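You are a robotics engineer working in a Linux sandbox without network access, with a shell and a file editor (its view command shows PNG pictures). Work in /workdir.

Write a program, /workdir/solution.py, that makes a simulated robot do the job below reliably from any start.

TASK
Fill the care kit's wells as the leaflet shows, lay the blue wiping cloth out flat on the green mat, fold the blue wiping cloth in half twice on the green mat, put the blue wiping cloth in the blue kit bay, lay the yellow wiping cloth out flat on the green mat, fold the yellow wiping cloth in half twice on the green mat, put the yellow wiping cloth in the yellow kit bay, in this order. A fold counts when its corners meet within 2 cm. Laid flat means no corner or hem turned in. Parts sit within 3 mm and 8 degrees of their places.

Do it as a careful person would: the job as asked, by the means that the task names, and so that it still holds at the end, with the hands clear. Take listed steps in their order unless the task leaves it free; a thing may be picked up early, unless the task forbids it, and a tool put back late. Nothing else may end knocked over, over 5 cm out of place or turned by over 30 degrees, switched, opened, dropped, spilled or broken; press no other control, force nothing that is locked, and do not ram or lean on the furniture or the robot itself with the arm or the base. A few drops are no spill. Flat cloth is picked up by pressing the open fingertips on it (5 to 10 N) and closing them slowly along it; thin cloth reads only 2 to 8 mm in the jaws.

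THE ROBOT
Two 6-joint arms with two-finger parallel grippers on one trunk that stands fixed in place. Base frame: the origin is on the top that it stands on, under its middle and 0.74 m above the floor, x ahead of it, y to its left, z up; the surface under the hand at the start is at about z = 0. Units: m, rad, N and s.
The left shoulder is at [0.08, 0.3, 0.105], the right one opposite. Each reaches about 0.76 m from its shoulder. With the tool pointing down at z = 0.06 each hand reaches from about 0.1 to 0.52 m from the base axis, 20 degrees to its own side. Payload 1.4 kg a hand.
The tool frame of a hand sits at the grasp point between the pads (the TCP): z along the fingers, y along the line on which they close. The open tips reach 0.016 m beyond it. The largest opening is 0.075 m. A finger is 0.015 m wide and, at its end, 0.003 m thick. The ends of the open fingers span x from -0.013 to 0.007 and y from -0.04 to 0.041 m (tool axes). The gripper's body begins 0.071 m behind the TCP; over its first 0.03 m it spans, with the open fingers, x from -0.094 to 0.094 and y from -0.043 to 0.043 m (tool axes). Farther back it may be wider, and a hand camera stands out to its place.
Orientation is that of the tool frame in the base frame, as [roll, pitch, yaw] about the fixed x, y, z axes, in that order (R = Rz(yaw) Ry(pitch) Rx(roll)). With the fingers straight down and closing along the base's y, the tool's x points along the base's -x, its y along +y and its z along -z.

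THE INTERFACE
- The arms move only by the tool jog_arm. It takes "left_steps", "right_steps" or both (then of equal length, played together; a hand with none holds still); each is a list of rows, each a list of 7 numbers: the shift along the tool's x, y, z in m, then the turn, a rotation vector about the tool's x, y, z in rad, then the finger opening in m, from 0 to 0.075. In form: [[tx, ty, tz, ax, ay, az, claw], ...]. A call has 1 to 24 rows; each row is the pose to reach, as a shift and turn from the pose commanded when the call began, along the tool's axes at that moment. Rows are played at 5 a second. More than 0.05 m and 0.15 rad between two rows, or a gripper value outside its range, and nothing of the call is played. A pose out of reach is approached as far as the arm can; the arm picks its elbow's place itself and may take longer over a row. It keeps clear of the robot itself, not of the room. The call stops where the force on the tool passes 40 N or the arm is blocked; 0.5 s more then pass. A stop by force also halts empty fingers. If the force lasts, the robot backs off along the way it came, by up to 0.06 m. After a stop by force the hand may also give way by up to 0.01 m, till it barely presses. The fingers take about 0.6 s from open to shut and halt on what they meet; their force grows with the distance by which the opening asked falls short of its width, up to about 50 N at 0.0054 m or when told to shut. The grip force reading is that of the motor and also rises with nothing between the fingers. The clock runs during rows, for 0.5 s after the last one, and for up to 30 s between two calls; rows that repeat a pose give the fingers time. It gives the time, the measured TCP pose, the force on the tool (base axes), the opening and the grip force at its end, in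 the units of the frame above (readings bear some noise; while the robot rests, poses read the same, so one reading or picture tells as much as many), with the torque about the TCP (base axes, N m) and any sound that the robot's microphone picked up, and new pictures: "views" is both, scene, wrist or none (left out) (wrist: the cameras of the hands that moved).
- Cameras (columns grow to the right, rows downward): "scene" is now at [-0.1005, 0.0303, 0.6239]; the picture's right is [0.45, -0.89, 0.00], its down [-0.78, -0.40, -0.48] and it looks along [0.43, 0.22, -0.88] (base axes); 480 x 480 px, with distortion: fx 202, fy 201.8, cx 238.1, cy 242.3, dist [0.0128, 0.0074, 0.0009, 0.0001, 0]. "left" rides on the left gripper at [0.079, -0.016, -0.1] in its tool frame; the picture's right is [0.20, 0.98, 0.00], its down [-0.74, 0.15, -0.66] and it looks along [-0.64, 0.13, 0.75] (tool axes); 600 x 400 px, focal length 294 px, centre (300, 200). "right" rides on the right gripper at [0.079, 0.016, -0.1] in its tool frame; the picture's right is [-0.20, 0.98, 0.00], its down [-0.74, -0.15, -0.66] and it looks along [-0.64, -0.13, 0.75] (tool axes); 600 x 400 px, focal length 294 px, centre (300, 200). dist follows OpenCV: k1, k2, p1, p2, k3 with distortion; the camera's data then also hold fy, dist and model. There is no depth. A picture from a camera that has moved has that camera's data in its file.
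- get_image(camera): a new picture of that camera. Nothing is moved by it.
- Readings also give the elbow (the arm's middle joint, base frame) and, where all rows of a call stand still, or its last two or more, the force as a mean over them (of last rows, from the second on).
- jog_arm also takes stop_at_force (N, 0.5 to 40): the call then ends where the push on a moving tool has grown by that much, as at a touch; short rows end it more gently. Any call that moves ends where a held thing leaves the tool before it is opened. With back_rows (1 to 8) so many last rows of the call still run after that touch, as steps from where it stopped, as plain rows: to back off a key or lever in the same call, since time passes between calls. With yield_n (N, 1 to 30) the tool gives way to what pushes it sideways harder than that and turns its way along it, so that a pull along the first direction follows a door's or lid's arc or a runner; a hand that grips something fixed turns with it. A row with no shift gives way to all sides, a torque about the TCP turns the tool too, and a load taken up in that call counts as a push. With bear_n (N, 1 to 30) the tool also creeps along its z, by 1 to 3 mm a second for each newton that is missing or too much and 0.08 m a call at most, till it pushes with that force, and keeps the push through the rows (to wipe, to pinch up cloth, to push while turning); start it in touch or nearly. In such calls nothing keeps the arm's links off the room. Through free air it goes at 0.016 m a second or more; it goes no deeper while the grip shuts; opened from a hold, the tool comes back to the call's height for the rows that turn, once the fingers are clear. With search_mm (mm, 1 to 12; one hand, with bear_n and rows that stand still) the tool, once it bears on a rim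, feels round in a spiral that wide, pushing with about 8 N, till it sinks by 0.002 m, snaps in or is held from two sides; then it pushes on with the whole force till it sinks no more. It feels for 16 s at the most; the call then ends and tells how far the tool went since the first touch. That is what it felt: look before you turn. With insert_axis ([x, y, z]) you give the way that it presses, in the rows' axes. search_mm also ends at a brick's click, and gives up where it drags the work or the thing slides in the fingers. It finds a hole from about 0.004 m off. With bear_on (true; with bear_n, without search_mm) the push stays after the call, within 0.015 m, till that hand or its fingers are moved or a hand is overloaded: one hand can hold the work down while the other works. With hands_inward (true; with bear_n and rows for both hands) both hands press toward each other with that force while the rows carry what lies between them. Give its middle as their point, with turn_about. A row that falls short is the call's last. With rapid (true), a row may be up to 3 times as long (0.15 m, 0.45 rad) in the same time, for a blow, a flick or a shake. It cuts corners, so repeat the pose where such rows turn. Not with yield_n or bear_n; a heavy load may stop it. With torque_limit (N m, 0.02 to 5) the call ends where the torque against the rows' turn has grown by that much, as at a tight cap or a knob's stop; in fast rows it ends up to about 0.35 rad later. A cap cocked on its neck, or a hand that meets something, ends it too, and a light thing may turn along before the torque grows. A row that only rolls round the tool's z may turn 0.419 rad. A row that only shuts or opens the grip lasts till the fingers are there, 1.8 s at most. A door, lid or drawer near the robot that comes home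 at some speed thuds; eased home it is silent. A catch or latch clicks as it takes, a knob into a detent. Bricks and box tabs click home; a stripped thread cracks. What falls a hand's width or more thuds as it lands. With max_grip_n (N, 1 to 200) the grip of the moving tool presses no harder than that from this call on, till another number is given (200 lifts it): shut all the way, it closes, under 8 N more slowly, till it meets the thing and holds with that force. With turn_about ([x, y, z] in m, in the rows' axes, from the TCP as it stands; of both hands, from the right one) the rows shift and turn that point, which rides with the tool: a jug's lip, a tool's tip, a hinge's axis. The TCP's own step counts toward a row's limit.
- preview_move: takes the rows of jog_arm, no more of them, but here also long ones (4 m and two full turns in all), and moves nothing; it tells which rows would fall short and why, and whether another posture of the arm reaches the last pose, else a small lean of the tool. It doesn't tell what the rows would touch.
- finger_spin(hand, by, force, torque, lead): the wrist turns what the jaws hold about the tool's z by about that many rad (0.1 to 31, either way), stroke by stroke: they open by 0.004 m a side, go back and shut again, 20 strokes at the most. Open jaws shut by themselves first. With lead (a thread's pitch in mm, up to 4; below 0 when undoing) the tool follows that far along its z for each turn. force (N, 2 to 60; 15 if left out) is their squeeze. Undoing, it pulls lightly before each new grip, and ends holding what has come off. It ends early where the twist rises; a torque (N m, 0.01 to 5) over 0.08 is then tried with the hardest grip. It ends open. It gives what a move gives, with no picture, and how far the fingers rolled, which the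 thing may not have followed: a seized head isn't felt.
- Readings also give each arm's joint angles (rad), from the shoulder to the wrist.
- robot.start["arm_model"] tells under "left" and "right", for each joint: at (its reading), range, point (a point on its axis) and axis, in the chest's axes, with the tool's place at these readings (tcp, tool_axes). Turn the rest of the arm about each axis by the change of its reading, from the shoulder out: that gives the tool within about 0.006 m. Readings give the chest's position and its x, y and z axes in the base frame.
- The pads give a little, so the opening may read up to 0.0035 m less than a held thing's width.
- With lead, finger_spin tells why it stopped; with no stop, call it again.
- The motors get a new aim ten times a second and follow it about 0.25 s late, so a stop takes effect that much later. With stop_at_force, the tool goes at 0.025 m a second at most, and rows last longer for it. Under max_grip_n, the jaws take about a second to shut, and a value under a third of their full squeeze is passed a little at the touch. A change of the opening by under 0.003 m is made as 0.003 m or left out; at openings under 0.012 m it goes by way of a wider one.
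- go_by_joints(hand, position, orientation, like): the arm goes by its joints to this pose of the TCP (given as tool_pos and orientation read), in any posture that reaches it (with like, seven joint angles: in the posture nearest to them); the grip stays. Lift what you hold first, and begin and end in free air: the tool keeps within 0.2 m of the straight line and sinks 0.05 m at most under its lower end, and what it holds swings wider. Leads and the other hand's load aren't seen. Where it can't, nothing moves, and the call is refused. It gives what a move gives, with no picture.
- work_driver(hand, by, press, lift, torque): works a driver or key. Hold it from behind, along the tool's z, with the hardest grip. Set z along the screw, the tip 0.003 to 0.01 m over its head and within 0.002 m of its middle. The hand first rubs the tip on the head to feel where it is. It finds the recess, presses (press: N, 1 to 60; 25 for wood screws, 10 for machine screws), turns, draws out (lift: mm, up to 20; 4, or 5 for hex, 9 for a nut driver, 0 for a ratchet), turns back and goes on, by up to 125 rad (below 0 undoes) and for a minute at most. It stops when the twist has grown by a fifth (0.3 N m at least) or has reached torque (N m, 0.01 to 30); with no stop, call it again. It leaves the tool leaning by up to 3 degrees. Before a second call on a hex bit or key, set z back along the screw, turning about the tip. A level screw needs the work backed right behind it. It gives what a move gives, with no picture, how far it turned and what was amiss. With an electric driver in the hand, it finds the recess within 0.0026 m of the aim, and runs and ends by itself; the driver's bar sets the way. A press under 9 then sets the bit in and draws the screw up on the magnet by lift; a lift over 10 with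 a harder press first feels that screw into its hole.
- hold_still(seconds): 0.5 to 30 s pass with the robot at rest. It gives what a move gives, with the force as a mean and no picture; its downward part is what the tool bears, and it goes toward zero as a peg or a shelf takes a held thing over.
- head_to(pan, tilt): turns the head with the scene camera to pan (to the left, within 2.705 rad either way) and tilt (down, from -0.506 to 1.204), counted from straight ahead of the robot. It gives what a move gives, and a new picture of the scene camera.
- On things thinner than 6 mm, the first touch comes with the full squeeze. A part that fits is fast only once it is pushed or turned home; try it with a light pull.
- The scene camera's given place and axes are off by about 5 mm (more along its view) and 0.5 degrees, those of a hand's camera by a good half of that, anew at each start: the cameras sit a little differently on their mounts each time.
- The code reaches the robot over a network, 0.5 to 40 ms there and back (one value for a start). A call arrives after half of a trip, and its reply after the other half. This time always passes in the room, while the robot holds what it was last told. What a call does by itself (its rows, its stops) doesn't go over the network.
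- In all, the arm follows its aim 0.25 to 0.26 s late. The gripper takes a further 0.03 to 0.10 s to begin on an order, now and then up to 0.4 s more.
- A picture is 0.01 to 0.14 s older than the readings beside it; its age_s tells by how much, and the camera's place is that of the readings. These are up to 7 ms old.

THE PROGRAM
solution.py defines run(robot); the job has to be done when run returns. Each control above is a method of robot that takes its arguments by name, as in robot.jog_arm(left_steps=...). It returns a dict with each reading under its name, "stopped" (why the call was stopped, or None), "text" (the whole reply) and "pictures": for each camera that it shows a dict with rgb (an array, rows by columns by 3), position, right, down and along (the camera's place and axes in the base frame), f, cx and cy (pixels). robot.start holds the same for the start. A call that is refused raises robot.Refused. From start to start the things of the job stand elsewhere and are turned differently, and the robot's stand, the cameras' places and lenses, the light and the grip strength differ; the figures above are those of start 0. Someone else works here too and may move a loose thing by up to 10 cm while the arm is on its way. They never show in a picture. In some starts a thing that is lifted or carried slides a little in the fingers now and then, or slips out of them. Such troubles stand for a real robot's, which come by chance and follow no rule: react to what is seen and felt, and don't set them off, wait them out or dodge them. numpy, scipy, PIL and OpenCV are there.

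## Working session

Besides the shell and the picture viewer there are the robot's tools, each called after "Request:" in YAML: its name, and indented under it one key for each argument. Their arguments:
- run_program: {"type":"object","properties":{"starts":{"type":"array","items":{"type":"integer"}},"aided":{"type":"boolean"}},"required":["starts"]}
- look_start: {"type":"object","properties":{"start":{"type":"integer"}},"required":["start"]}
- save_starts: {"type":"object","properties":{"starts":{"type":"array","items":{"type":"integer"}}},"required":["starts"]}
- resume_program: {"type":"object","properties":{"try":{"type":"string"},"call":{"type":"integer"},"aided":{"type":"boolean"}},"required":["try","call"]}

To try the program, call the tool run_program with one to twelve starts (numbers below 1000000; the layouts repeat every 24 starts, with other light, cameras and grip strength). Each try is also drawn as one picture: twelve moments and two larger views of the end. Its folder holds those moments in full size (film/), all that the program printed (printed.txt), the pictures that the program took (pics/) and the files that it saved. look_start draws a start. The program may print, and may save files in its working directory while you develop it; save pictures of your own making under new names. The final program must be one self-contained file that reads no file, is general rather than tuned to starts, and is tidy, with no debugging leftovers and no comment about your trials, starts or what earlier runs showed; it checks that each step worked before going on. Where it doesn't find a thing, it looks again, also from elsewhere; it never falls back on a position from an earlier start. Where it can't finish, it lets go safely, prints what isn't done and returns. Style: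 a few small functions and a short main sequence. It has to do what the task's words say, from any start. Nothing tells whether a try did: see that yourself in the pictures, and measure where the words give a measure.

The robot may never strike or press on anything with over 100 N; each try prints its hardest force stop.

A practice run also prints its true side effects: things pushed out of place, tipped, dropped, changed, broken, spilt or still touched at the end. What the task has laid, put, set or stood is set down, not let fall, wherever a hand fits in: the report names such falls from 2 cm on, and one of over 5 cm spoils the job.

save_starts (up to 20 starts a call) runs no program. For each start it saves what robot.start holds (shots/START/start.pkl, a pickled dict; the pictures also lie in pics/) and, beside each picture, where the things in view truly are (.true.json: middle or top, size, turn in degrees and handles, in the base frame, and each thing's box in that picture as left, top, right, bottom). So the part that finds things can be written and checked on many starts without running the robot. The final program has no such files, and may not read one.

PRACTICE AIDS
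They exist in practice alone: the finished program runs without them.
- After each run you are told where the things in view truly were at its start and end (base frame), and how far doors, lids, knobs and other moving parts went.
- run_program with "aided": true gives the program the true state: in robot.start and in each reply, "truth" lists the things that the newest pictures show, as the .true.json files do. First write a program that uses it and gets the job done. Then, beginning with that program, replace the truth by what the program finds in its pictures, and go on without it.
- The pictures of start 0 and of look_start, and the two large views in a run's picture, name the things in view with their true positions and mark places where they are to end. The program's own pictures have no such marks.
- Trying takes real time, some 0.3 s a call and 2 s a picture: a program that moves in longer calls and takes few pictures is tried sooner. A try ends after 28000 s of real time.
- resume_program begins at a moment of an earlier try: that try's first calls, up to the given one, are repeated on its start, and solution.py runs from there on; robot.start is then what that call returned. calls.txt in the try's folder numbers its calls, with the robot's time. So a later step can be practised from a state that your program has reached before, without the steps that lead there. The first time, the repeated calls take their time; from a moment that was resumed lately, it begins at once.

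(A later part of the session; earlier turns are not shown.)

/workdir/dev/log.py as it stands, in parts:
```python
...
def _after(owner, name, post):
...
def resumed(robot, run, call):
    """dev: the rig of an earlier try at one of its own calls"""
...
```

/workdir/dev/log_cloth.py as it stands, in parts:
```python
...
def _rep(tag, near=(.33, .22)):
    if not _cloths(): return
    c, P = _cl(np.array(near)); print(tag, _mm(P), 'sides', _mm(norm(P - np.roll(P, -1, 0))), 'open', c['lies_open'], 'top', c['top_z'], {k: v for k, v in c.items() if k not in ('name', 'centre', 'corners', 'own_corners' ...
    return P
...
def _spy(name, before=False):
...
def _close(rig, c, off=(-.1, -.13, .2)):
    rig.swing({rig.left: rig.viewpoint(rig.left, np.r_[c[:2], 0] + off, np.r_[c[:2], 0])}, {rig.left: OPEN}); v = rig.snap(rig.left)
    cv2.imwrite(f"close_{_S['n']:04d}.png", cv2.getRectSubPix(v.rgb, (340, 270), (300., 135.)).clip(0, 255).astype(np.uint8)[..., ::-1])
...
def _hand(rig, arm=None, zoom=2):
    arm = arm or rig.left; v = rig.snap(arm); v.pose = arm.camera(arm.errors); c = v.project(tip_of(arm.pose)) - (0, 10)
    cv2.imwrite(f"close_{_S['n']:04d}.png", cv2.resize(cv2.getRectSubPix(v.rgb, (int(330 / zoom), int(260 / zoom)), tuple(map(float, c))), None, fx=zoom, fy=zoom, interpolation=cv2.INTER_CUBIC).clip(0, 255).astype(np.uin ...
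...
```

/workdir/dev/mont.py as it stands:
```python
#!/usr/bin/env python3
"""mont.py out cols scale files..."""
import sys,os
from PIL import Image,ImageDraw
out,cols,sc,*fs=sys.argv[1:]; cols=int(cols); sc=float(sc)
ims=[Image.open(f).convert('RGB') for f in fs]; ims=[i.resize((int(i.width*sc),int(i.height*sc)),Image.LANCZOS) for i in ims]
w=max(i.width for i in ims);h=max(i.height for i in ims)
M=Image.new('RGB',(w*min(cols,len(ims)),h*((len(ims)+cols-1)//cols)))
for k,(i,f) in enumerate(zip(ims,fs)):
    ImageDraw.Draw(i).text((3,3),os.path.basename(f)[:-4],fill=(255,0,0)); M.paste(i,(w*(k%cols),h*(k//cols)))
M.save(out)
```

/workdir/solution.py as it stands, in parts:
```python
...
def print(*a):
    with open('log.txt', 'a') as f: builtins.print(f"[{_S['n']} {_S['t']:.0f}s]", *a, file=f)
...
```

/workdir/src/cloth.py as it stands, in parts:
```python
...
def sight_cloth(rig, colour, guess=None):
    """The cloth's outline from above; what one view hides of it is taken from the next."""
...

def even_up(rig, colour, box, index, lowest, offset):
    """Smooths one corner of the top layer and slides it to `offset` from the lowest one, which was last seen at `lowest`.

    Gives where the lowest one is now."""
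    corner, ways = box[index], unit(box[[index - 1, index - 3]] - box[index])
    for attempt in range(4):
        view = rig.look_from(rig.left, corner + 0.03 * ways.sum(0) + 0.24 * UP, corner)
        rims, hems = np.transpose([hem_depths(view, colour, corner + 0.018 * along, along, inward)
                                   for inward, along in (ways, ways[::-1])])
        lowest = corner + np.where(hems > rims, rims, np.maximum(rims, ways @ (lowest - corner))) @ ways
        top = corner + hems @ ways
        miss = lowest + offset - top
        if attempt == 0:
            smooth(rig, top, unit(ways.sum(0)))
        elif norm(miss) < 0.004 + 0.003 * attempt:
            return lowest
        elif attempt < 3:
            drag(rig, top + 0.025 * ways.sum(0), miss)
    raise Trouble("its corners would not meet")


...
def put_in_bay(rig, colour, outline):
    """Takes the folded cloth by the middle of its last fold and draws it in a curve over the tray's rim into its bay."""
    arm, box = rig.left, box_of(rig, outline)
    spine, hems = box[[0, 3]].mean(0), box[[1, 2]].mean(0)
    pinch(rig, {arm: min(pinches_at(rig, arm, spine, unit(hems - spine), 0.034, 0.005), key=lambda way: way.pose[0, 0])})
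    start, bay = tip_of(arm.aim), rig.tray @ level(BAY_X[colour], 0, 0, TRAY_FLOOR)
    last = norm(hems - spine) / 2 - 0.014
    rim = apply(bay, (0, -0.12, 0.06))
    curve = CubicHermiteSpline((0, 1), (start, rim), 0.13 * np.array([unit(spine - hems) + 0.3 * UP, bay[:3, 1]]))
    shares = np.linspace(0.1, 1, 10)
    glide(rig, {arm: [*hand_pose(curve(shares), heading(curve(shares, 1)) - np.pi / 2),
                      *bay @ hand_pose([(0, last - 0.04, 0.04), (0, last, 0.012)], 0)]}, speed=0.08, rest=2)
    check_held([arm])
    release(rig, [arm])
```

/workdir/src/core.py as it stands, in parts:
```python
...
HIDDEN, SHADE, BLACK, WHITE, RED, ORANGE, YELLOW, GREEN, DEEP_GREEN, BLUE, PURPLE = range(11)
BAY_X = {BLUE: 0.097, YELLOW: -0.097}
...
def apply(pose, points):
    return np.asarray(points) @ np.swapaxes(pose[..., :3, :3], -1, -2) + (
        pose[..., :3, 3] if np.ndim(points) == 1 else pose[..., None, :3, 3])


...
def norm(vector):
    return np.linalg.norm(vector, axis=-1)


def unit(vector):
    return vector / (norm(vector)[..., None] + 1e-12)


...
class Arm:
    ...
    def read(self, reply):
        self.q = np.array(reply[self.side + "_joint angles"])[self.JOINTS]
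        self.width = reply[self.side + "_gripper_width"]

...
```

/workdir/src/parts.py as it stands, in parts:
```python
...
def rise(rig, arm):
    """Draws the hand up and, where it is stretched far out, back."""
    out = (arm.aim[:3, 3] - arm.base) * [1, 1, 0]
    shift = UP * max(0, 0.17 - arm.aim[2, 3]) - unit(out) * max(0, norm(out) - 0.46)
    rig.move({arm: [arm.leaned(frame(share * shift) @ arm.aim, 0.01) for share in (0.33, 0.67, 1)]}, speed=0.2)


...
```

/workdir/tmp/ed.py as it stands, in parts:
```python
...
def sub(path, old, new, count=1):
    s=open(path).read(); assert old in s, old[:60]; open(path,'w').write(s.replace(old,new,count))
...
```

```bash
cd /workdir && cat dev/build.sh dev/log.py dev/log_cloth.py dev/log_parts.py dev/m_g5.py dev/m_f1.py dev/see.sh tmp/ed.py
```

```text
#!/bin/bash
# build.sh [main file] : dev build with logging
cd /workdir; cat src/core.py src/parts.py $(ls src/cloth.py 2>/dev/null) ${1:-src/main.py} dev/log.py dev/log_parts.py $(ls dev/log_cloth.py 2>/dev/null) > solution.py; python3 -c "import solution"


# ======== DEV LOGGING (not part of the final program)
import builtins, os, pickle, time, traceback, functools
np.set_printoptions(suppress=True, linewidth=220, precision=4)
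_S = dict(n=0, t=0, truth=None, views=[], t0=time.time(), rig=None, states={}, reply=None)
def print(*a):
    with open('log.txt', 'a') as f: builtins.print(f"[{_S['n']} {_S['t']:.0f}s]", *a, file=f)
class _Tap:
    def __init__(s, robot): s._r = robot; s.start = robot.start; s.Refused = robot.Refused
    def __getattr__(s, name):
        def call(**k):
            g = _S['rig']
            if g: _S['states'][_S['n']] = (g.state.copy(), g.doubt.astype(np.float64) if name != 'x' else None, [(a.command, a.goal, a.grip) for a in g.arms])
            r = getattr(s._r, name)(**k); _S['n'] += 1; _S['t'] = r.get('time', _S['t'])
            if 'left_tool_pos' in r: _S['reply'] = {a: b for a, b in r.items() if a != 'pictures'}
            if r.get('truth'): _S['truth'] = r['truth']
            known = ('time', 'left_', 'right_', 'left joints allow', 'right joints allow', 'chest', 'head pan', 'stops so far', 'stopped in')
            extra = [l for l in r.get('text', '').split('\n') if l and not l.startswith(known) and name != 'get_image']
            if r.get('stopped') or extra: print('REPLY', name, r.get('stopped'), extra)
            return r
        return call
def _after(owner, name, post):
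    f = getattr(owner, name) if owner else globals()[name]
    @functools.wraps(f)
    def g(*a, **k):
        out = f(*a, **k)
        try: post(out, *a, **k)
        except Exception: print('LOGERR', traceback.format_exc())
        return out
    if owner: setattr(owner, name, g)
    else: globals()[name] = g
def _snap(v, rig, arm=None):
    name = arm.side if arm else 'scene'
    v.meta = dict(k=len(_S['views']), call=_S['n'], cam=name, truth=_S['truth'], width=arm and arm.width, focal=v.focal, centre=v.centre, mat=rig.mat, tray=rig.tray,
                  pose=arm.camera(arm.errors) if arm else v.pose, tool=arm and arm.pose, tools=[a.pose for a in rig.arms], hidden=np.packbits(v.labels == HIDDEN))
    _S['views'].append(v.meta)
def _reg(v, rig, view, arm): v.meta.update(pose=v.pose, mat=rig.mat, tray=rig.tray, tool=arm and arm.pose)
_after(Rig, 'snap', _snap); _after(Rig, 'register', _reg)
_S['plays'] = []
_after(Rig, 'play', lambda o, rig, *a, **k: _S['plays'].append((_S['n'], [(a.command, a.q, _S['reply'][a.side + '_ft_force'], _S['reply'][a.side + '_ft_torque'], a.width) for a in rig.arms])))
_after(Rig, '__init__', lambda o, rig, robot: _S.update(rig=rig))
def _W(): return level(.335, .25) @ np.linalg.inv(_S['rig'].mat)
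def _true(name): return [o for o in _S['truth'] or [] if o['name'] == name]
def _show(T): return f"{(T[:3, 3] * 1000).round(1)} {np.degrees(turn_of(T)).round(1)}"
def resumed(robot, run, call):
    """dev: the rig of an earlier try at one of its own calls"""
    d = pickle.load(open(f'/workdir/runs/{run}/dev.pkl', 'rb')); rig = Rig.__new__(Rig); rig.robot = robot
    st, doubt, arms = d['states'][call]; rig.state = st.copy(); rig.doubt = doubt.copy(); rig.arms = rig.left, rig.right = Arm.__new__(Arm), Arm.__new__(Arm)
    last = [p for n, p in d['plays'] if n <= call][-1]
    for a, (c, g, w), m, sl, p in zip(rig.arms, arms, d['arms'], (Rig.LEFT, Rig.RIGHT), last):
        a.__dict__.update(m); a.errors = rig.state[sl]; a.command, a.goal, a.grip, a.q, a.width = c, g, w, p[1], p[4]
    _S['rig'] = rig; _S['n'] = call; _S['plays'].append((call, last))
    return rig
_run = run
def run(robot):
    try: _run(_Tap(robot))
    except Exception as e: print('Traceback', ' > '.join(f'{f.name}:{f.lineno}' for f in traceback.extract_tb(e.__traceback__) if f.name != 'g'), repr(e))
    g = _S['rig']; _S['states'][_S['n']] = (g.state.copy(), g.doubt, [(a.command, a.goal, a.grip) for a in g.arms])
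    last = None
    for n, s in _S['states'].items():
        if last is not None and (s[1] == last).all(): _S['states'][n] = (s[0], last, s[2])
        else: last = s[1]
    pickle.dump(dict(plays=_S['plays'], views=_S['views'], states=_S['states'], arms=[a.__dict__ for a in g.arms]), open('dev.pkl', 'wb'))
    print('END real', round(time.time() - _S['t0']), 'cpu', round(time.process_time()), 'pics', len(_S['views']))
def _cloths():
    return _true('wiping cloth')
def _cl(near):
    c = min(_cloths(), key=lambda o: norm(np.array(o['centre'][:2]) - near[:2]))
    return c, apply(np.linalg.inv(_W()), np.array(c['own_corners']))
def _mm(P): return (np.array(P) * 1000).round().astype(int).tolist()
def _rep(tag, near=(.33, .22)):
    if not _cloths(): return
    c, P = _cl(np.array(near)); print(tag, _mm(P), 'sides', _mm(norm(P - np.roll(P, -1, 0))), 'open', c['lies_open'], 'top', c['top_z'], {k: v for k, v in c.items() if k not in ('name', 'centre', 'corners', 'own_corners', 'lies_open', 'top_z')} or '')
    return P
def _top(view, pts=None):
    grid = np.stack(np.meshgrid(np.arange(.72, -.22, -.001), np.arange(.62, .02, -.001), [.004]), -1)[:, :, 0][..., [1, 0, 2]]
    return cv2.remap(view.rgb, view.project(grid).astype(np.float32), None, cv2.INTER_LINEAR).clip(0, 255).astype(np.uint8)
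def _px(p): return (int(round((.72 - p[1]) * 1000)), int(round((.62 - p[0]) * 1000)))
def _save():
    c = _px(_S['mid']); im = cv2.getRectSubPix(_S['top'], (480, 440), (float(c[0]), float(c[1])))
    cv2.imwrite(_S['topname'], im[..., ::-1])
def _over(labels, rig, *a, **k):
    view = _S['cur']
    if _S.get('prev') is not None:
        hid = np.unpackbits(view.meta['hidden']).reshape(view.labels.shape) > 0; hid = ndimage.binary_dilation(hid, iterations=4)
        view.meta['merged'] = view.labels.astype(np.uint8).tobytes().__len__()
        v = View.__new__(View); v.__dict__.update(view.__dict__); v.rgb = np.where(hid[..., None], _S['prev'].rgb, view.rgb); _S['over'] = v
_after(Rig, 'snap', lambda v, *a, **k: _S.update(prev=_S.get('cur'), cur=v))
_after(None, 'overlook', _over)
def _sight(o, rig, colour, *a, **k):
    box, stray = rectangle_of(o); _S.update(top=_top(_S['over']), mid=middle_of(o), topname=f"top_{_S['n']:04d}.png")
    print('SIGHT v', _S['over'].meta['k'], 'area', round(area_of(o) / SIDE ** 2, 2), 'stray', round(stray * 1000, 1), *((_mm(box[:, :2]), _mm(sides_of(box))) if stray < .03 else ()))
    P = _rep('  truth', _S['mid'])
    for p in o[::2]: cv2.circle(_S['top'], _px(p), 0, (255, 255, 255), -1)
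    for c in corners_of(o): cv2.putText(_S['top'], f'{c.merit:.1f}', _px(c.point - .012 * c.inward + [-.005, .012, 0]), 0, .45, (0, 0, 0), 1)
    if P is not None:
        for i, p in enumerate(P): cv2.circle(_S['top'], _px(p), 2, (255, 0, 0), -1); cv2.putText(_S['top'], str(i), _px(p + [.004, -.004, 0]), 0, .45, (255, 0, 0), 1)
    _save()
_after(None, 'sight_cloth', _sight)
_pinch = pinch
def pinch(rig, pinches, *a, **k):
    for arm, w in pinches.items():
        t = tip_of(w.pose)
        if 'top' in _S: cv2.line(_S['top'], _px(t - .018 * w.inward), _px(t + .018 * w.inward), (255, 0, 255) if arm.side == 'left' else (255, 128, 0), 2); _save()
    print('PINCH', [(arm.side, _mm(tip_of(w.pose)[:2]), 'yaw', round(np.degrees(heading(w.pose[:, 1]) - np.pi / 2)), 'tilt', round(np.degrees(np.arccos(min(1, -w.pose[2, 2])))), round(float(w.cost), 2)) for arm, w in pinches.items()])
    try: return _pinch(rig, pinches, *a, **k)
    finally: print('  widths', [arm.width for arm in pinches])
_release = release
def release(rig, outward, *a, **k):
    print('  release at', [_mm(tip_of(m.pose)) for m in outward], 'aim', [_mm(tip_of(m.aim)) for m in outward], [m.width for m in outward]); return _release(rig, outward, *a, **k)
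def _spy(name, before=False):
    f = globals()[name]
    def g(rig, *a, **k):
        def shot(tag):
            for m in rig.arms:
                if tip_of(m.aim)[2] < .15: rig.snap(m)
            _rep(f'    {tag} {name}', (.33, .27))
        if before: shot('before')
        out = f(rig, *a, **k); shot('after'); return out
    globals()[name] = g
_after(None, 'nip', lambda o, rig, p: print('  nip', [(a.side, a.width) for a in p]))
def _close(rig, c, off=(-.1, -.13, .2)):
    rig.swing({rig.left: rig.viewpoint(rig.left, np.r_[c[:2], 0] + off, np.r_[c[:2], 0])}, {rig.left: OPEN}); v = rig.snap(rig.left)
    cv2.imwrite(f"close_{_S['n']:04d}.png", cv2.getRectSubPix(v.rgb, (340, 270), (300., 135.)).clip(0, 255).astype(np.uint8)[..., ::-1])
def _var(first): return int(os.path.basename(os.getcwd())[:3]) - first
def _hem(o, view, colour, point, along, inward):
    if _S.get('hemview') is not view:
        c = point + .03 * inward + .015 * along; u = np.arange(.065, -.065, -.0005); G = c + u[:, None, None] * [1, 0, 0] + u[None, :, None] * [0, 1, 0]
        im = cv2.remap(view.rgb, view.project(G).astype(np.float32), None, cv2.INTER_CUBIC); med = np.median(im[110:150, 110:150], (0, 1))
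        _S.update(hemview=view, hemim=((im - med) * 1.6 + med).clip(0, 255).astype(np.uint8).copy(), hemc=c)
        P = _rep('   truth', c)
        for i, p in enumerate(P if P is not None else []): cv2.circle(_S['hemim'], tuple(((c - p)[1::-1] / .0005 + 130).astype(int).tolist()), 2, [(255, 0, 0), (0, 0, 0), (255, 0, 255), (0, 255, 255)][i], -1)
    f = lambda p: tuple(((_S['hemc'] - p)[1::-1] / .0005 + 130).astype(int).tolist())
    for d, col in zip(o[::-1], ((255, 0, 0), (255, 255, 255))): cv2.line(_S['hemim'], f(point + d * inward), f(point + d * inward - .005 * along), col, 2)
    cv2.putText(_S['hemim'], str(_S['n']), (3, 14), 0, .5, (0, 0, 0), 1); cv2.imwrite(f"close_{_S['n']:04d}.png", _S['hemim'][..., ::-1]); print('   HEM', _mm(inward[:2] / 1000), _mm(o))
_after(None, 'hem_depths', _hem)
_after(None, 'smooth', lambda o, rig, point, inward, *a, **k: print('  SMOOTH', _mm(point[:2]), a, k))
_after(None, 'drag', lambda o, rig, point, shift, *a: print('  DRAG', _mm(point[:2]), _mm(shift[:2])))
def _hand(rig, arm=None, zoom=2):
    arm = arm or rig.left; v = rig.snap(arm); v.pose = arm.camera(arm.errors); c = v.project(tip_of(arm.pose)) - (0, 10)
    cv2.imwrite(f"close_{_S['n']:04d}.png", cv2.resize(cv2.getRectSubPix(v.rgb, (int(330 / zoom), int(260 / zoom)), tuple(map(float, c))), None, fx=zoom, fy=zoom, interpolation=cv2.INTER_CUBIC).clip(0, 255).astype(np.uint8)[..., ::-1])
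def _tips(a): return (apply(a.pose, [TIP + (0, a.width / 2, 0), TIP - (0, a.width / 2, 0)]))
_after(None, 'scrape', lambda o, rig, poses, *a: _S.setdefault('sq', []).append(_tips(rig.left)))
_after(None, 'come_down', lambda *a: _S.update(sq=[]))
def _nl(o, rig, way, *a):
    T = np.array(_S['sq']); d = (T - way.point) @ way.inward - way.depth; k = np.argsort(d[0]); print('  ONE', _mm(way.point[:2]), 'inner off', _mm(d[:, k[1]]), 'z out/in', (T[:, k, 2] * 1000).round(1).tolist(), 'w', rig.left.width)
_after(None, 'scrape_one_finger', _nl)
def _cmp(part, pose):
    t = _true(part.name); P = _W() @ pose
    if not t: return ''
    return f"vs truth {((apply(P, UP * part.bands[-1][1] / 2) - t[0]['centre']) * 1000).round(1)} tilt {np.degrees(np.arccos(min(1,P[2, 2]))):.1f}/{t[0].get('tilt')}" + ('' if part.round else f" yaw {np.degrees(heading(P[:, 0])):.0f}/{t[0]['yaw']}")
_after(None, 'survey', lambda o, rig, wanted: print('survey missing', [p.name for p in wanted if p not in o]))
_after(None, 'plan_carry', lambda o, rig, part, place, goal, others: print('PLAN', part.name, place[:2, 3], o and [(np.degrees(heading(-p[:, 0])).round(), np.degrees(np.arccos(-p[2, 2])).round()) for p in o].__repr__().replace('np.float64','')))
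_after(None, 'take_part', lambda o, rig, part, *a: print(' took', rig.left.width, _cmp(part, rig.left.pose @ o)))
_after(None, 'spot_held', lambda o, view, arm, part, hold: (_S.update(hold=o, part=part), print(' held v', view.meta['k'], 'slid', _show(o @ np.linalg.inv(hold)), seek_edges(view, part, tool_in(view, arm) @ o, 1)[1].mean().round(2), 'shot', _show(np.linalg.inv(arm.pose @ o) @ tool_in(view, arm) @ o), _cmp(part, tool_in(view, arm) @ o))))
def _foot(o, rig, **k):
    if _S.get('part'):
        T = rig.left.pose @ _S['hold']; print('    foot', ((T - well_pose(rig, _S['part']))[:3, 3] * 1000).round(1), np.degrees(T[:2, 2]).round(1), _S['reply']['left_ft_force'], rig.left.width)
        if rig.left.grip > 0: _S['part'] = None
_after(Rig, 'jog', _foot)


def run(robot):
    rig = resumed(robot, '060_start9', 679); arm = rig.left; colour = BLUE
    box = np.c_[np.array([[198, 406], [179, 110], [474, 83], [496, 380]]) / 1000, [.004] * 4]
    for i in (0, 1):
        smooth(rig, box[i], unit(box.mean(0) - box[i])); _close(rig, box[i], (.06, 0, .2)); _rep('smoothed')
    o = sight_cloth(rig, colour, box.mean(0)); flat = box_of(rig, o)
    p = flat[0] + .81 * (flat[3] - flat[0]); _after(None, 'nip', lambda *a: _hand(rig))
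    raise_flap(rig, p, unit(box[2] - box[3]))
    fold_across(rig, o)
    box = box_of(rig, sight_cloth(rig, colour, np.array([.42, .25, 0])))
    even_up(rig, colour, box, 3, flat[3], (0, -.005, 0))
    even_up(rig, colour, box, 2, flat[2], (0, 0, 0))
    box = box_of(rig, sight_cloth(rig, colour, np.array([.42, .25, 0])))
    print('FOLD2'); fold_along(rig, colour, box)
    _close(rig, np.array([.44, .14, 0]), (-.1, -.05, .18))
    box = box_of(rig, sight_cloth(rig, colour, np.array([.42, .2, 0])))


def _gaps(tag, near):
    P = _rep(tag, near)
    if P is None: return
    D = P[:, None] - P; d = np.sort(norm(D[..., :2])[np.triu_indices(4, 1)]); d3 = np.sort(norm(D)[np.triu_indices(4, 1)])
    print('RESULT', tag, *((_mm(d[:2]), _mm(d3[:2])) if tag == 'half' else (_mm(d[-1]), _mm(d3[-1]))))


def run(robot):
    k = int(os.getcwd().split('start')[-1]); dry = os.environ.get('DRY'); rig = Rig(robot) if not dry else resumed(robot, '010_start1', 163)
    if not dry: find_mat_and_tray(rig); fill_wells(rig)
    _spy('release', True); _spy('nip')
    rise(rig, rig.left); luck = np.random.default_rng(k)
    for colour in (BLUE, YELLOW):
        print('CLOTH', colour)
        for attempt in range(2):
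            try:
                o = spread(rig, colour, luck, rig.mat[:3, 3] if attempt else None) if not dry else sight_cloth(rig, colour); box = box_of(rig, o)
                print('FOLD1'); fold_across(rig, o)
                o = sight_cloth(rig, colour, apply(rig.mat, (.07, 0, 0))); _gaps('half', (.4, .25))
                if abs(area_of(o) / SIDE ** 2 - .5) > .09: raise Trouble('bad half')
                _close(rig, box[3], (-.03, -.03, .24)); _close(rig, box[2], (-.03, .03, .24))
                print('FOLD2'); fold_along(rig, o)
                o = sight_cloth(rig, colour, apply(rig.mat, (.07, -.07, 0))); _gaps('quarter', (.4, .2))
                if abs(area_of(o) / SIDE ** 2 - .25) > .07: raise Trouble('bad quarter')
                _close(rig, box[2], (-.03, .03, .24))
                print('BAY'); put_in_bay(rig, colour, o)
                c = apply(rig.tray, (BAY_X[colour], 0, 0)); rise(rig, rig.left); _close(rig, c, (0, -.03, .3)); _gaps('bay', c[:2]); break
            except Trouble as t:
                print('TROUBLE', t); set_down(rig)
                if 'lie flat' in str(t): return
        else: return
#!/bin/bash
# see.sh RUN [cols]: log + montage of close-ups and the last top view
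cd /workdir; cut -c1-170 runs/$1*/log.txt | grep -v "^\[0 \|END real" | tail -${3:-16}; python3 -c "
from PIL import Image; import glob
f=sorted(glob.glob('runs/$1*/top_*.png'))[-1]; Image.open(f).crop((75,90,405,350)).save('tmp/top.png')"
python3 dev/mont.py tmp/a.png ${2:-4} 1 runs/$1*/close_*.png tmp/top.png
import re
def sub(path, old, new, count=1):
    s=open(path).read(); assert old in s, old[:60]; open(path,'w').write(s.replace(old,new,count))
def func(path, name, new, indent=''):
    """replace a whole def"""
    s=open(path).read(); a=s.index(f'\n{indent}def {name}(')+1
    m=re.search(r'\n\n+(?=' + (r'\S' if not indent else r'(?:    )?\S') + ')', s[a:]); b=a+m.start() if m else len(s.rstrip('\n'))
    new=new.strip('\n')
    open(path,'w').write(s[:a]+new+s[b:] if new else s[:a]+s[b:].lstrip('\n'))
C,P,L='/workdir/src/core.py','/workdir/src/parts.py','/workdir/src/cloth.py'
```

```bash
cd /workdir && cat dev/folds.py dev/spreads.py dev/dry.py; grep -h "RESULT" runs/048_start*/log.txt | head -60; ls runs/062*/; cat runs/062*/log.txt | cut -c1-200 | tail -30
```

```text
"""folds.py RUNGLOB: corner errors of fold 1 from the logs"""
import sys,glob,re,ast,numpy as np
for f in sorted(glob.glob(f'/workdir/runs/{sys.argv[1]}*/log.txt')):
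    L=open(f).read().split('\n'); arr=lambda l:np.array(ast.literal_eval(re.search(r'\[\[.*?\]\]',l).group()))
    for i,l in enumerate(L):
        if l.endswith('FOLD1'):
            F=arr(L[i-1]); B=arr(L[i-2]); c=F[:,:2].mean(0); order=np.argsort((np.arctan2(*(F[:,:2]-c).T[::-1])-np.pi/2)%(2*np.pi)); F=F[order]; B=B[np.argsort((np.arctan2(*(B-c).T[::-1])-np.pi/2)%(2*np.pi))]
            H=[m for m in L[i:i+30] if '] half' in m]
            if not H: continue
            H=arr(H[0])[order]; R=[m for m in L[i:i+30] if 'release at' in m and m.count('[')>7][0]; w=re.findall(r'\[([0-9., ]*)\]$',R)[0]; T=arr(R); n=sum(' nip [' in m for m in L[i:L.index(R)])
            print(f.split('/')[-2][-2:],l.split()[0][1:],'flat-box',[(*(F[k,:2]-B[k]).tolist(),int(F[k,2])) for k in range(4)],'nips',n,w)
            print('      top-box',[(*(H[k,:2]-B[3-k]).tolist(),int(H[k,2])) for k in (0,1)],'bot-box',[(*(H[k,:2]-B[k]).tolist(),int(H[k,2])) for k in (3,2)],'tip-box',[(T[k,:2]-B[3-k]).tolist() for k in (0,1)])
"""spreads.py RUN: area/stray after each lay"""
import sys,glob,re
for f in sorted(glob.glob(f'/workdir/runs/{sys.argv[1]}*/log.txt')):
    out=[f.split('/')[-2].split('start')[1]]
    for l in open(f):
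        if 'CLOTH' in l: out.append('\n   C')
        elif 'SIGHT' in l: m=re.search(r'area (\S+) stray (\S+)',l); out.append(f"{float(m[1])*100:.0f}/{min(99,float(m[2])):.0f}"+(f"@{l.split()[0][1:]}" if len(sys.argv)>2 else ''))
        elif '] PINCH' in l: out.append('P'+str(l.count('yaw')))
        elif ' nip [' in l: out[-1]+="'"
        elif 'SMOOTH' in l: out.append('s')
        elif 'DRAG' in l: out.append('d')
        elif 'RUB' in l: out.append('r')
        elif re.search(r'\] (FOLD1|FOLD2|BAY)',l): out.append(l.split()[2])
        elif 'RESULT' in l: out.append('<'+l.split('RESULT')[1].strip().replace(', ',',')+'>')
        elif 'TROUBLE' in l or 'Traceback' in l: out.append('!'+l.split('] ')[1].strip()[:60]+'!')
    print(' '.join(out))
"""dry run of solution.py on a mock robot (perfect tracking, grey pictures). args: run whose last truth is used"""
import sys,os,pickle,numpy as np
sys.path.insert(0,'/workdir'); os.makedirs('/tmp/'+os.environ.get('N','025')+'_start'+os.environ.get('K','1'),exist_ok=True); os.chdir('/tmp/'+os.environ.get('N','025')+'_start'+os.environ.get('K','1')); open('log.txt','w')
import solution as S
start=pickle.load(open('/workdir/shots/1/start.pkl','rb'))
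views=pickle.load(open(f'/workdir/runs/{sys.argv[1] if len(sys.argv)>1 else "010_start1"}/dev.pkl','rb'))['views']
truth=[v['truth'] for v in views if v['truth'] and sum(o['name']=='wiping cloth' for o in v['truth'])==2][-1]
class Refused(Exception): pass
class R:
    start=start; Refused=Refused; t=0
    def reply(s,**k): return dict(time=R.t,stopped=None,text='',truth=truth,**k)
    def head_to(s,**k): return s.reply()
    def hold_still(s,**k): return s.reply()
    def get_image(s,camera):
        p=dict(start['pictures'][camera]); p['rgb']=p['rgb']*0+150; return s.reply(pictures={camera:p})
    def jog_arm(s,**k):
        out={}
        for a in S._S['rig'].arms:
            q,w=a.q,a.width
            if a.side+'_steps' in k:
                rows=np.array(k[a.side+'_steps']); P=S.frame(rows[:,:3],rows[:,3:6]); st=np.linalg.inv(np.r_[[np.eye(4)],P[:-1]])@P; m=3 if k.get('rapid') else 1
                if S.norm(st[:,:3,3]).max()>.05*m or S.norm(S.turn_of(st)).max()>.15*m: raise Refused('row too long')
                q=a.inverse(a.chain(a.command)[-1]@a.tool@P[-1]); w=max(rows[-1,6],.003); n=len(rows)
            out.update({a.side+'_joint angles':np.insert(q,2,0),a.side+'_gripper_width':w,a.side+'_ft_force':[0]*3,a.side+'_ft_torque':[0]*3,a.side+'_tool_pos':[0]*3})
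        R.t+=n/5+.5
        return s.reply(**out)
os.environ['DRY']='1'
def rect(x0,x1,y0,y1):
    c=np.array([(x0,y0,.004),(x1,y0,.004),(x1,y1,.004),(x0,y1,.004)])*[.1475,.1475,1]
    return S.apply(S.level(.335,.25)@S.LAID_OUT,np.vstack([np.linspace(a,b,int(S.norm(a-b)/.002),endpoint=False) for a,b in zip(c,np.roll(c,-1,0))]))
RECT=dict(f=rect(-1,1,-1,1),n=rect(-1,0,-1,1),q=rect(-1,0,-1,0),N=rect(0,1,-1,1),Q=rect(0,1,-1,0))
import itertools; O=pickle.load(open("/workdir/tmp/outlines.pkl","rb")); O=itertools.cycle([RECT[k] if k in RECT else O[int(k)] for k in os.environ.get("FROM","7").split(",")]); S.sight_cloth=lambda rig,*a,**k:(S.overlook(rig,np.array([.33,.24,0])),next(O))[1]
_eu=S.even_up
def eu(*a):
    try: return _eu(*a)
    except S.Trouble as t:
        if 'meet' not in str(t): raise
        return a[4]
S.even_up=eu; S.hem_depths=lambda *a:(0.,0.)
S.run(R()); L=open('log.txt').read().split('\n'); print('\n'.join(l[:200] for l in (L[-14:] if any('Traceback' in l for l in L) else L[-40:])))
[357 486s] RESULT half [7, 12] [8, 12]
[377 513s] RESULT quarter 32 32
[395 540s] RESULT bay 46 46
[645 914s] RESULT half [13, 27] [18, 30]
[665 941s] RESULT quarter 25 25
[683 973s] RESULT bay 26 27
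[484 689s] RESULT half [14, 16] [16, 20]
[504 716s] RESULT quarter 51 52
[522 742s] RESULT bay 63 63
[639 912s] RESULT half [12, 25] [14, 26]
[659 940s] RESULT quarter 64 64
[677 968s] RESULT bay 66 66
[426 584s] RESULT half [16, 21] [17, 25]
[446 616s] RESULT quarter 50 50
[464 643s] RESULT bay 46 49
[643 928s] RESULT half [14, 25] [18, 25]
[663 955s] RESULT quarter 76 78
[681 983s] RESULT bay 72 72
[385 536s] RESULT half [11, 17] [12, 18]
[405 563s] RESULT quarter 18 18
[423 591s] RESULT bay 17 17
[757 1084s] RESULT half [6, 15] [7, 21]
[777 1112s] RESULT quarter 149 151
[795 1142s] RESULT bay 161 163
calls.txt
close_0690.png
close_0701.png
close_0716.png
close_0726.png
close_0736.png
close_0751.png
close_0763.png
close_0765.png
close_0776.png
close_0792.png
close_0798.png
dev.pkl
film
film.png
log.txt
pics
printed.txt
solution.py
top_0709.png
top_0749.png
top_0784.png
top_0802.png
[738 1218s]   release at [[478, 364, 13], [458, 96, 15]] aim [[479, 366, 12], [459, 95, 12]] [0.0015, 0.0019]
[749 1230s] SIGHT v 14 area 0.5 stray 6.9 [[335, 96], [481, 84], [495, 382], [345, 391]] [146, 298, 150, 295]
[749 1230s]   truth [[470, 86, 12], [492, 373, 9], [484, 378, 3], [467, 87, 3]] sides [288, 11, 291, 10] open 0.49 top 0.017 
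[751 1232s]    truth [[470, 86, 12], [492, 373, 9], [484, 378, 3], [467, 87, 3]] sides [288, 11, 291, 10] open 0.49 top 0.017 
[751 1232s]    HEM [0, -1] [3, 3]
[751 1232s]    HEM [-1, 0] [1, 1]
[760 1249s]   ONE [494, 379] inner off [1, 2, 4, 3, 3] z out/in [[5.3, 3.3], [4.9, 3.0], [4.4, 2.9], [3.9, 2.6], [2.1, 4.6]] w 0.0464
[761 1250s]   SMOOTH [494, 379] () {}
[763 1253s]    truth [[470, 86, 12], [490, 371, 3], [484, 379, 3], [467, 87, 3]] sides [286, 10, 292, 10] open 0.49 top 0.018 
[763 1253s]    HEM [0, -1] [3, 3]
[763 1253s]    HEM [-1, 0] [2, 2]
[765 1255s]    truth [[470, 86, 12], [490, 371, 3], [484, 379, 3], [467, 87, 3]] sides [286, 10, 292, 10] open 0.49 top 0.018 
[765 1255s]    HEM [-1, 0] [2, 2]
[765 1255s]    HEM [0, 1] [0, 3]
[773 1269s]   ONE [479, 86] inner off [1, 2, 3, 3, 3] z out/in [[4.2, 2.2], [4.4, 2.8], [4.8, 3.0], [4.5, 3.3], [2.6, 4.9]] w 0.046
[774 1271s]   SMOOTH [479, 86] () {}
[776 1273s]    truth [[473, 85, 5], [490, 371, 3], [484, 379, 3], [467, 84, 3]] sides [287, 10, 295, 6] open 0.49 top 0.017 
[776 1273s]    HEM [-1, 0] [3, 3]
[776 1273s]    HEM [0, 1] [-1, -1]
[784 1279s] SIGHT v 22 area 0.5 stray 10.4 [[330, 96], [478, 84], [495, 381], [347, 391]] [149, 297, 148, 295]
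[784 1279s]   truth [[473, 85, 5], [490, 371, 3], [484, 379, 3], [467, 84, 3]] sides [287, 10, 295, 6] open 0.49 top 0.017 
[784 1279s] FOLD2
[784 1279s] PINCH [('left', [438, 371], 'yaw', -3, 'tilt', 2, 0.0)]
[790 1288s]   ONE [438, 385] inner off [2, 1, 1] z out/in [[0.5, 2.2], [1.7, 2.9], [2.4, 2.7]] w 0.0038
[791 1289s]   nip [('left', 0.0036)]
[792 1289s]   widths [0.0036]
[793 1294s]   release at [[423, 125, 19]] aim [[424, 123, 16]] [0.0036]
[802 1304s] SIGHT v 26 area 0.26 stray 4.6 [[331, 97], [476, 81], [490, 231], [339, 247]] [147, 151, 152, 150]
[802 1304s]   truth [[473, 84, 6], [466, 81, 13], [467, 101, 23], [467, 84, 3]] sides [10, 22, 26, 7] open 0.26 top 0.027 
[802 1304s] END real 324 cpu 7 pics 27
```

```bash
cd /workdir && cp -r src src_bak_062 && python3 - <<'EOF'
exec(open('tmp/ed.py').read())
sub(L,"def even_up(rig, colour, box, index, lowest, offset):","def even_up(rig, colour, box, index, lowest, offset=0, play=0.004):")
sub(L,"elif norm(miss) < 0.004 + 0.003 * attempt:","elif norm(miss) < play + 0.003 * attempt:")
sub(L,"unit(hems - spine), 0.034, 0.005)","unit(hems - spine), 0.034, 0.003)")
EOF
cat > dev/m_g6.py <<'EOF'


def run(robot):
    rig = resumed(robot, '062_start9', 802); arm = rig.left; colour = BLUE
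    box = np.c_[np.array([[339, 247], [331, 97], [476, 81], [490, 231]]) / 1000, [.004] * 4]
    even_up(rig, colour, box, 2, np.array([.474, .083, .004]), 0, .03)
    o = sight_cloth(rig, colour, box.mean(0))
    _after(None, 'nip', lambda *a: (_hand(rig), _rep('nipped', (.42, .2))))
    _spy('release', True)
    put_in_bay(rig, colour, o)
    c = apply(rig.tray, (BAY_X[colour], 0, 0)); rise(rig, rig.left); _close(rig, c, (0, -.03, .26)); _rep('bay', c[:2])
    _close(rig, c + [.07, -.07, 0], (-.03, .03, .24))
EOF
dev/build.sh dev/m_g6.py && N=063 FROM=Q python3 dev/dry.py 040_start9 | tail -5
```

```text
[830 35s]   release at [[411, 616, 16]] aim [[411, 616, 16]] [0.003]
[834 38s]     after release [[470, 517, 5], [445, 498, 35], [470, 470, 22], [466, 505, 5]] sides [43, 40, 39, 13] open 0.25 top 0.044 
[837 42s] bay [[470, 517, 5], [445, 498, 35], [470, 470, 22], [466, 505, 5]] sides [43, 40, 39, 13] open 0.25 top 0.044 
[839 43s] END real 1 cpu 2 pics 9
```

Request:
resume_program:
  try: "062_start9"
  call: 802
  aided: true

```text
start 9: the program ran to its end; ended at 1351 s after 37 calls; force stops 0; side effects: none; picture: runs/063_start9/film.png
truly, at the start (base frame, m): cleaner bottle middle [0.241, 0.387, 0.057], turned 71.0 degrees; defoamer bottle middle [0.204, 0.201, 0.045], turned 67.0 degrees; test strip tube middle [0.341, 0.293, 0.039], turned 94.0 degrees; grease pot middle [0.396, 0.358, 0.024], turned 66.0 degrees; drain stopper middle [0.383, 0.237, 0.022], turned 88.0 degrees; fuse case middle [0.238, 0.317, 0.025], turned 95.0 degrees; hand brush middle [0.386, 0.116, 0.024], turned 90.0 degrees; wiping cloth middle [0.378, -0.049, 0.019], its own corners [[0.423, -0.158, 0.024], [0.366, -0.081, 0.001], [0.276,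 0.072, 0.003], [0.41, -0.138, 0.039]], 25% lying open; green mat top [0.335, 0.25, 0.002], turned 90.0 degrees; blue kit bay top [0.412, 0.555, 0.004], turned 90.0 degrees; wiping cloth middle [0.166, -0.065, 0.016], its own corners [[0.281, -0.098, 0.003], [0.185, -0.076, 0.001], [0.16, 0.085, 0.011], [0.046, -0.073, 0.003]], 30% lying open; yellow kit bay top [0.218, 0.555, 0.004], turned 90.0 degrees; care kit tray middle [0.315, 0.597, 0.012], turned 90.0 degrees
truly, at the end (base frame, m): cleaner bottle middle [0.152, 0.697, 0.059], turned 170.0 degrees; defoamer bottle middle [0.21, 0.696, 0.047], turned 87.0 degrees; test strip tube middle [0.262, 0.696, 0.041], turned 124.0 degrees; grease pot middle [0.321, 0.696, 0.026], turned 86.0 degrees; drain stopper middle [0.386, 0.696, 0.024], turned 128.0 degrees; fuse case middle [0.44, 0.696, 0.027], turned 90.0 degrees; wiping cloth middle [0.409, 0.542, 0.009], its own corners [[0.475, 0.462, 0.01], [0.47, 0.463, 0.017], [0.481, 0.495, 0.014], [0.469, 0.462, 0.005]], 27% lying open; green mat top [0.335, 0.25, 0.002], turned 90.0 degrees; blue kit bay top [0.412, 0.555, 0.004], turned 90.0 degrees; wiping cloth middle [0.165, -0.067, 0.016], its own corners [[0.281, -0.096, 0.005], [0.184, -0.076, 0.001], [0.16, 0.084, 0.003], [0.044, -0.073, 0.004]], 30% lying open; yellow kit bay top [0.218, 0.555, 0.004], turned 90.0 degrees; care kit tray middle [0.315, 0.597, 0.012], turned 90.0 degrees
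```

```bash
cd /workdir && dev/see.sh 063 3 24
```

```text
[804 1306s]    truth [[473, 84, 6], [466, 81, 13], [467, 101, 23], [467, 84, 3]] sides [10, 22, 26, 7] open 0.26 top 0.027 
[804 1306s]    HEM [-1, 0] [0, 14]
[804 1306s]    HEM [0, 1] [-1, -1]
[812 1316s]   ONE [462, 81] inner off [0, 1, 1, 2, 2] z out/in [[6.6, 4.4], [6.5, 4.5], [6.7, 4.8], [6.9, 5.2], [4.1, 6.6]] w 0.0462
[813 1318s]   SMOOTH [462, 81] () {}
[815 1320s]    truth [[473, 84, 5], [467, 82, 14], [464, 92, 15], [467, 84, 3]] sides [11, 10, 15, 6] open 0.26 top 0.027 
[815 1320s]    HEM [-1, 0] [0, 14]
[815 1320s]    HEM [0, 1] [-2, -2]
[819 1323s] SIGHT v 3 area 0.26 stray 6.0 [[331, 98], [475, 79], [491, 233], [339, 246]] [146, 154, 153, 148]
[819 1323s]   truth [[473, 84, 5], [467, 82, 14], [464, 92, 15], [467, 84, 3]] sides [11, 10, 15, 6] open 0.26 top 0.027 
[819 1323s] PINCH [('left', [414, 226], 'yaw', -5, 'tilt', 4, 0.0)]
[825 1333s]   ONE [415, 239] inner off [-1, -6, -9] z out/in [[1.3, 4.2], [2.0, 4.7], [2.9, 3.3]] w 0.0025
[826 1334s]   nip [('left', 0.0021)]
[827 1334s] nipped [[473, 83, 5], [467, 82, 14], [471, 103, 13], [467, 84, 3]] sides [11, 21, 22, 6] open 0.24 top 0.03 
[827 1334s]   widths [0.0021]
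[830 1342s]     before release [[473, 463, 10], [468, 464, 17], [477, 497, 16], [467, 463, 5]] sides [9, 34, 37, 8] open 0.26 top 0.03 
[830 1342s]   release at [[410, 614, 16]] aim [[411, 618, 16]] [0.0021]
[834 1345s]     after release [[473, 463, 10], [468, 464, 17], [479, 496, 14], [467, 463, 5]] sides [9, 34, 36, 8] open 0.27 top 0.03 
[837 1349s] bay [[473, 463, 10], [468, 464, 17], [479, 496, 14], [467, 463, 5]] sides [9, 34, 36, 8] open 0.27 top 0.03 
```

View /workdir/tmp/a.png

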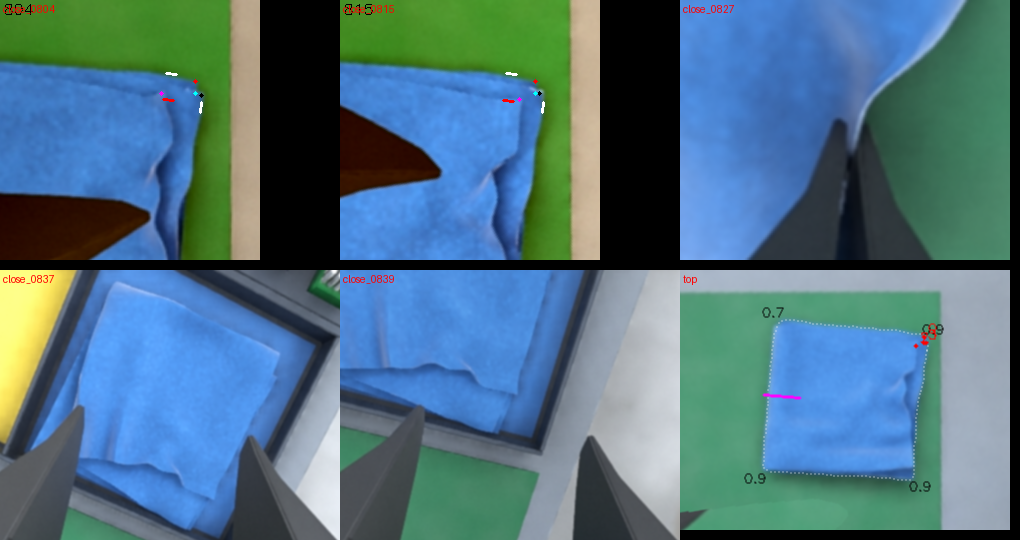

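```bash
cd /workdir && python3 - <<'EOF'
import glob,re,ast,numpy as np
arr=lambda l:np.array(ast.literal_eval(re.search(r'\[\[.*?\]\]',l).group()))
for f in sorted(glob.glob('runs/04[678]_start*/log.txt')):
    L=open(f).read().split('\n')
    for i,l in enumerate(L):
        if l.endswith('] BAY'):
            print(f)
            for m in L[i-2:i+12]:
                if any(k in m for k in ('quarter [','nip','before release','] bay','PINCH')): print('   ',m[:130])
EOF
sed -n '/^def nip/,/^def pinch/p' runs/048_start25/solution.py | head -40
```

```text
runs/048_start25/log.txt
    [377 513s] quarter [[457, 102, 8], [461, 104, 10], [463, 133, 11], [465, 130, 10]] sides [5, 29, 4, 29] open 0.26 top 0.033 
    [379 515s] PINCH [('left', [405, 237], 'yaw', -7, 'tilt', 7, 0.0)]
    [384 525s]   nip [('left', 0.0025)]
    [385 525s]     after nip [[457, 101, 9], [461, 104, 10], [470, 140, 8], [465, 130, 10]] sides [5, 37, 11, 30] open 0.25 top 0.044 
    [388 532s]     before release [[473, 482, 11], [475, 482, 10], [485, 527, 7], [475, 510, 12]] sides [2, 46, 20, 28] open 0.25 top 
    [395 540s] bay [[473, 482, 11], [475, 482, 10], [485, 526, 8], [475, 509, 12]] sides [2, 45, 20, 27] open 0.27 top 0.033 
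runs/048_start25/log.txt
    [665 941s] quarter [[460, 107, 13], [445, 110, 20], [461, 102, 9], [439, 96, 11]] sides [17, 21, 24, 25] open 0.25 top 0.033 
    [667 943s] PINCH [('left', [398, 231], 'yaw', -5, 'tilt', 7, 0.0)]
    [672 952s]   nip [('left', 0.0067)]
    [673 952s]     after nip [[460, 111, 10], [444, 118, 18], [461, 102, 8], [435, 102, 15]] sides [19, 25, 27, 27] open 0.24 top 0.04
    [676 962s]     before release [[472, 481, 11], [474, 481, 10], [485, 525, 8], [475, 508, 12]] sides [2, 45, 20, 27] open 0.27 top 
    [683 973s] bay [[274, 497, 11], [260, 501, 20], [272, 482, 8], [251, 485, 17]] sides [17, 25, 23, 27] open 0.26 top 0.035 
runs/048_start28/log.txt
    [504 716s] quarter [[449, 143, 11], [448, 92, 3], [462, 111, 3], [446, 97, 6]] sides [52, 24, 21, 46] open 0.25 top 0.036 
    [506 718s] PINCH [('left', [398, 232], 'yaw', -4, 'tilt', 7, 0.0)]
    [511 727s]   nip [('left', 0.0043)]
    [512 727s]     after nip [[445, 149, 9], [448, 92, 3], [461, 113, 3], [442, 101, 6]] sides [57, 25, 23, 48] open 0.24 top 0.036 
    [515 734s]     before release [[458, 544, 12], [457, 480, 5], [469, 503, 6], [448, 494, 7]] sides [64, 26, 23, 51] open 0.24 top 0
    [522 742s] bay [[458, 543, 12], [457, 480, 5], [470, 503, 6], [448, 494, 7]] sides [63, 26, 24, 50] open 0.26 top 0.038 
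runs/048_start28/log.txt
    [659 940s] quarter [[441, 98, 7], [438, 162, 7], [459, 154, 8], [460, 107, 3]] sides [64, 22, 47, 21] open 0.27 top 0.04 
    [661 942s] PINCH [('left', [403, 238], 'yaw', -6, 'tilt', 7, 0.0)]
    [666 952s]   nip [('left', 0.0038)]
    [667 952s]     after nip [[441, 98, 7], [439, 162, 6], [463, 153, 7], [460, 107, 3]] sides [64, 26, 46, 21] open 0.26 top 0.034 
    [670 961s]     before release [[459, 542, 12], [458, 479, 5], [471, 502, 6], [449, 493, 7]] sides [63, 26, 24, 50] open 0.26 top 0
    [677 968s] bay [[265, 481, 9], [263, 542, 8], [289, 531, 5], [285, 480, 5]] sides [61, 28, 51, 20] open 0.28 top 0.037 
runs/048_start31/log.txt
    [446 616s] quarter [[446, 86, 13], [429, 81, 6], [468, 112, 6], [445, 119, 22]] sides [19, 50, 29, 34] open 0.26 top 0.033 
    [448 618s] PINCH [('left', [402, 221], 'yaw', -11, 'tilt', 7, 0.0)]
    [453 628s]   nip [('left', 0.0042)]
    [454 628s]     after nip [[448, 86, 11], [429, 81, 6], [466, 108, 6], [441, 127, 23]] sides [20, 46, 36, 43] open 0.24 top 0.036 
    [457 635s]     before release [[487, 480, 11], [468, 475, 8], [499, 507, 10], [470, 522, 23]] sides [20, 45, 35, 47] open 0.24 top
    [464 643s] bay [[487, 480, 11], [468, 475, 8], [499, 507, 11], [470, 521, 24]] sides [20, 45, 35, 46] open 0.26 top 0.036 
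runs/048_start31/log.txt
    [663 955s] quarter [[464, 97, 10], [442, 92, 5], [471, 151, 14], [446, 168, 20]] sides [23, 66, 31, 74] open 0.22 top 0.041 
    [665 957s] PINCH [('left', [409, 224], 'yaw', -5, 'tilt', 7, 0.0)]
    [670 967s]   nip [('left', 0.0024)]
    [671 967s]     after nip [[464, 97, 10], [442, 91, 3], [470, 149, 14], [446, 164, 20]] sides [24, 65, 29, 70] open 0.22 top 0.04 
    [674 976s]     before release [[488, 480, 11], [469, 475, 8], [500, 507, 11], [471, 521, 24]] sides [20, 45, 35, 46] open 0.26 top
    [681 983s] bay [[308, 492, 14], [294, 477, 15], [302, 537, 16], [277, 547, 21]] sides [21, 61, 27, 64] open 0.24 top 0.038 
runs/048_start32/log.txt
    [405 563s] quarter [[469, 96, 5], [480, 106, 3], [467, 94, 8], [477, 107, 5]] sides [15, 18, 17, 14] open 0.25 top 0.03 
    [407 565s] PINCH [('left', [413, 231], 'yaw', -3, 'tilt', 7, 0.0)]
    [412 576s]   nip [('left', 0.003)]
    [413 576s]     after nip [[469, 96, 5], [480, 107, 3], [466, 100, 8], [476, 110, 5]] sides [16, 16, 14, 16] open 0.23 top 0.051 
    [416 582s]     before release [[479, 482, 7], [489, 493, 5], [480, 492, 11], [483, 499, 7]] sides [15, 11, 9, 17] open 0.24 top 0.
    [423 591s] bay [[479, 482, 7], [489, 493, 5], [480, 492, 11], [483, 499, 7]] sides [15, 11, 9, 17] open 0.26 top 0.032 
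runs/048_start32/log.txt
    [777 1112s] quarter [[480, 104, 3], [389, 222, 26], [464, 99, 9], [475, 103, 5]] sides [151, 145, 12, 5] open 0.25 top 0.031 
    [779 1115s] PINCH [('left', [409, 230], 'yaw', -1, 'tilt', 7, 0.0)]
    [784 1125s]   nip [('left', 0.004)]
    [785 1125s]     after nip [[480, 104, 3], [393, 223, 30], [464, 99, 9], [475, 103, 5]] sides [150, 144, 12, 5] open 0.23 top 0.044
    [788 1134s]     before release [[479, 483, 7], [489, 494, 5], [480, 493, 11], [483, 500, 7]] sides [15, 11, 9, 17] open 0.26 top 0
    [795 1142s] bay [[294, 485, 5], [201, 617, 25], [276, 481, 10], [288, 484, 7]] sides [163, 156, 13, 6] open 0.26 top 0.03 
def nip(rig, pinches):
    """Presses the open fingertips down astride the edge, shuts them slowly and lifts them a little."""
    come_down(rig, {arm: way.pose for arm, way in pinches.items()},
              {arm: way.depth + PINCH_GAP for arm, way in pinches.items()})
    for _ in range(4):
        with contextlib.suppress(Trouble):  # The robot stops if the rising cloth touches the pads and leaves them again.
            rig.press(pinches, PINCH_FORCE)
            widths = np.r_[np.arange(max(arm.width for arm in pinches), 0.0119, -0.004), 0, 0]
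            # Layers slide on each other, so on more than one the hand follows the outer finger inward.
            shifts = {arm: np.outer(bool(way.step) * (way.depth + 3 * PINCH_GAP - widths) / 2, way.inward)
                      for arm, way in pinches.items()}
            rig.play({arm: arm.solve(frame(shifts[arm]) @ way.pose) for arm, way in pinches.items()},
                     dict.fromkeys(pinches, widths), True)
            break
    for _ in range(2):
        with contextlib.suppress(Trouble):
            ease_off(rig, pinches, 0.012)
            break


def pinch(rig, pinches):
```

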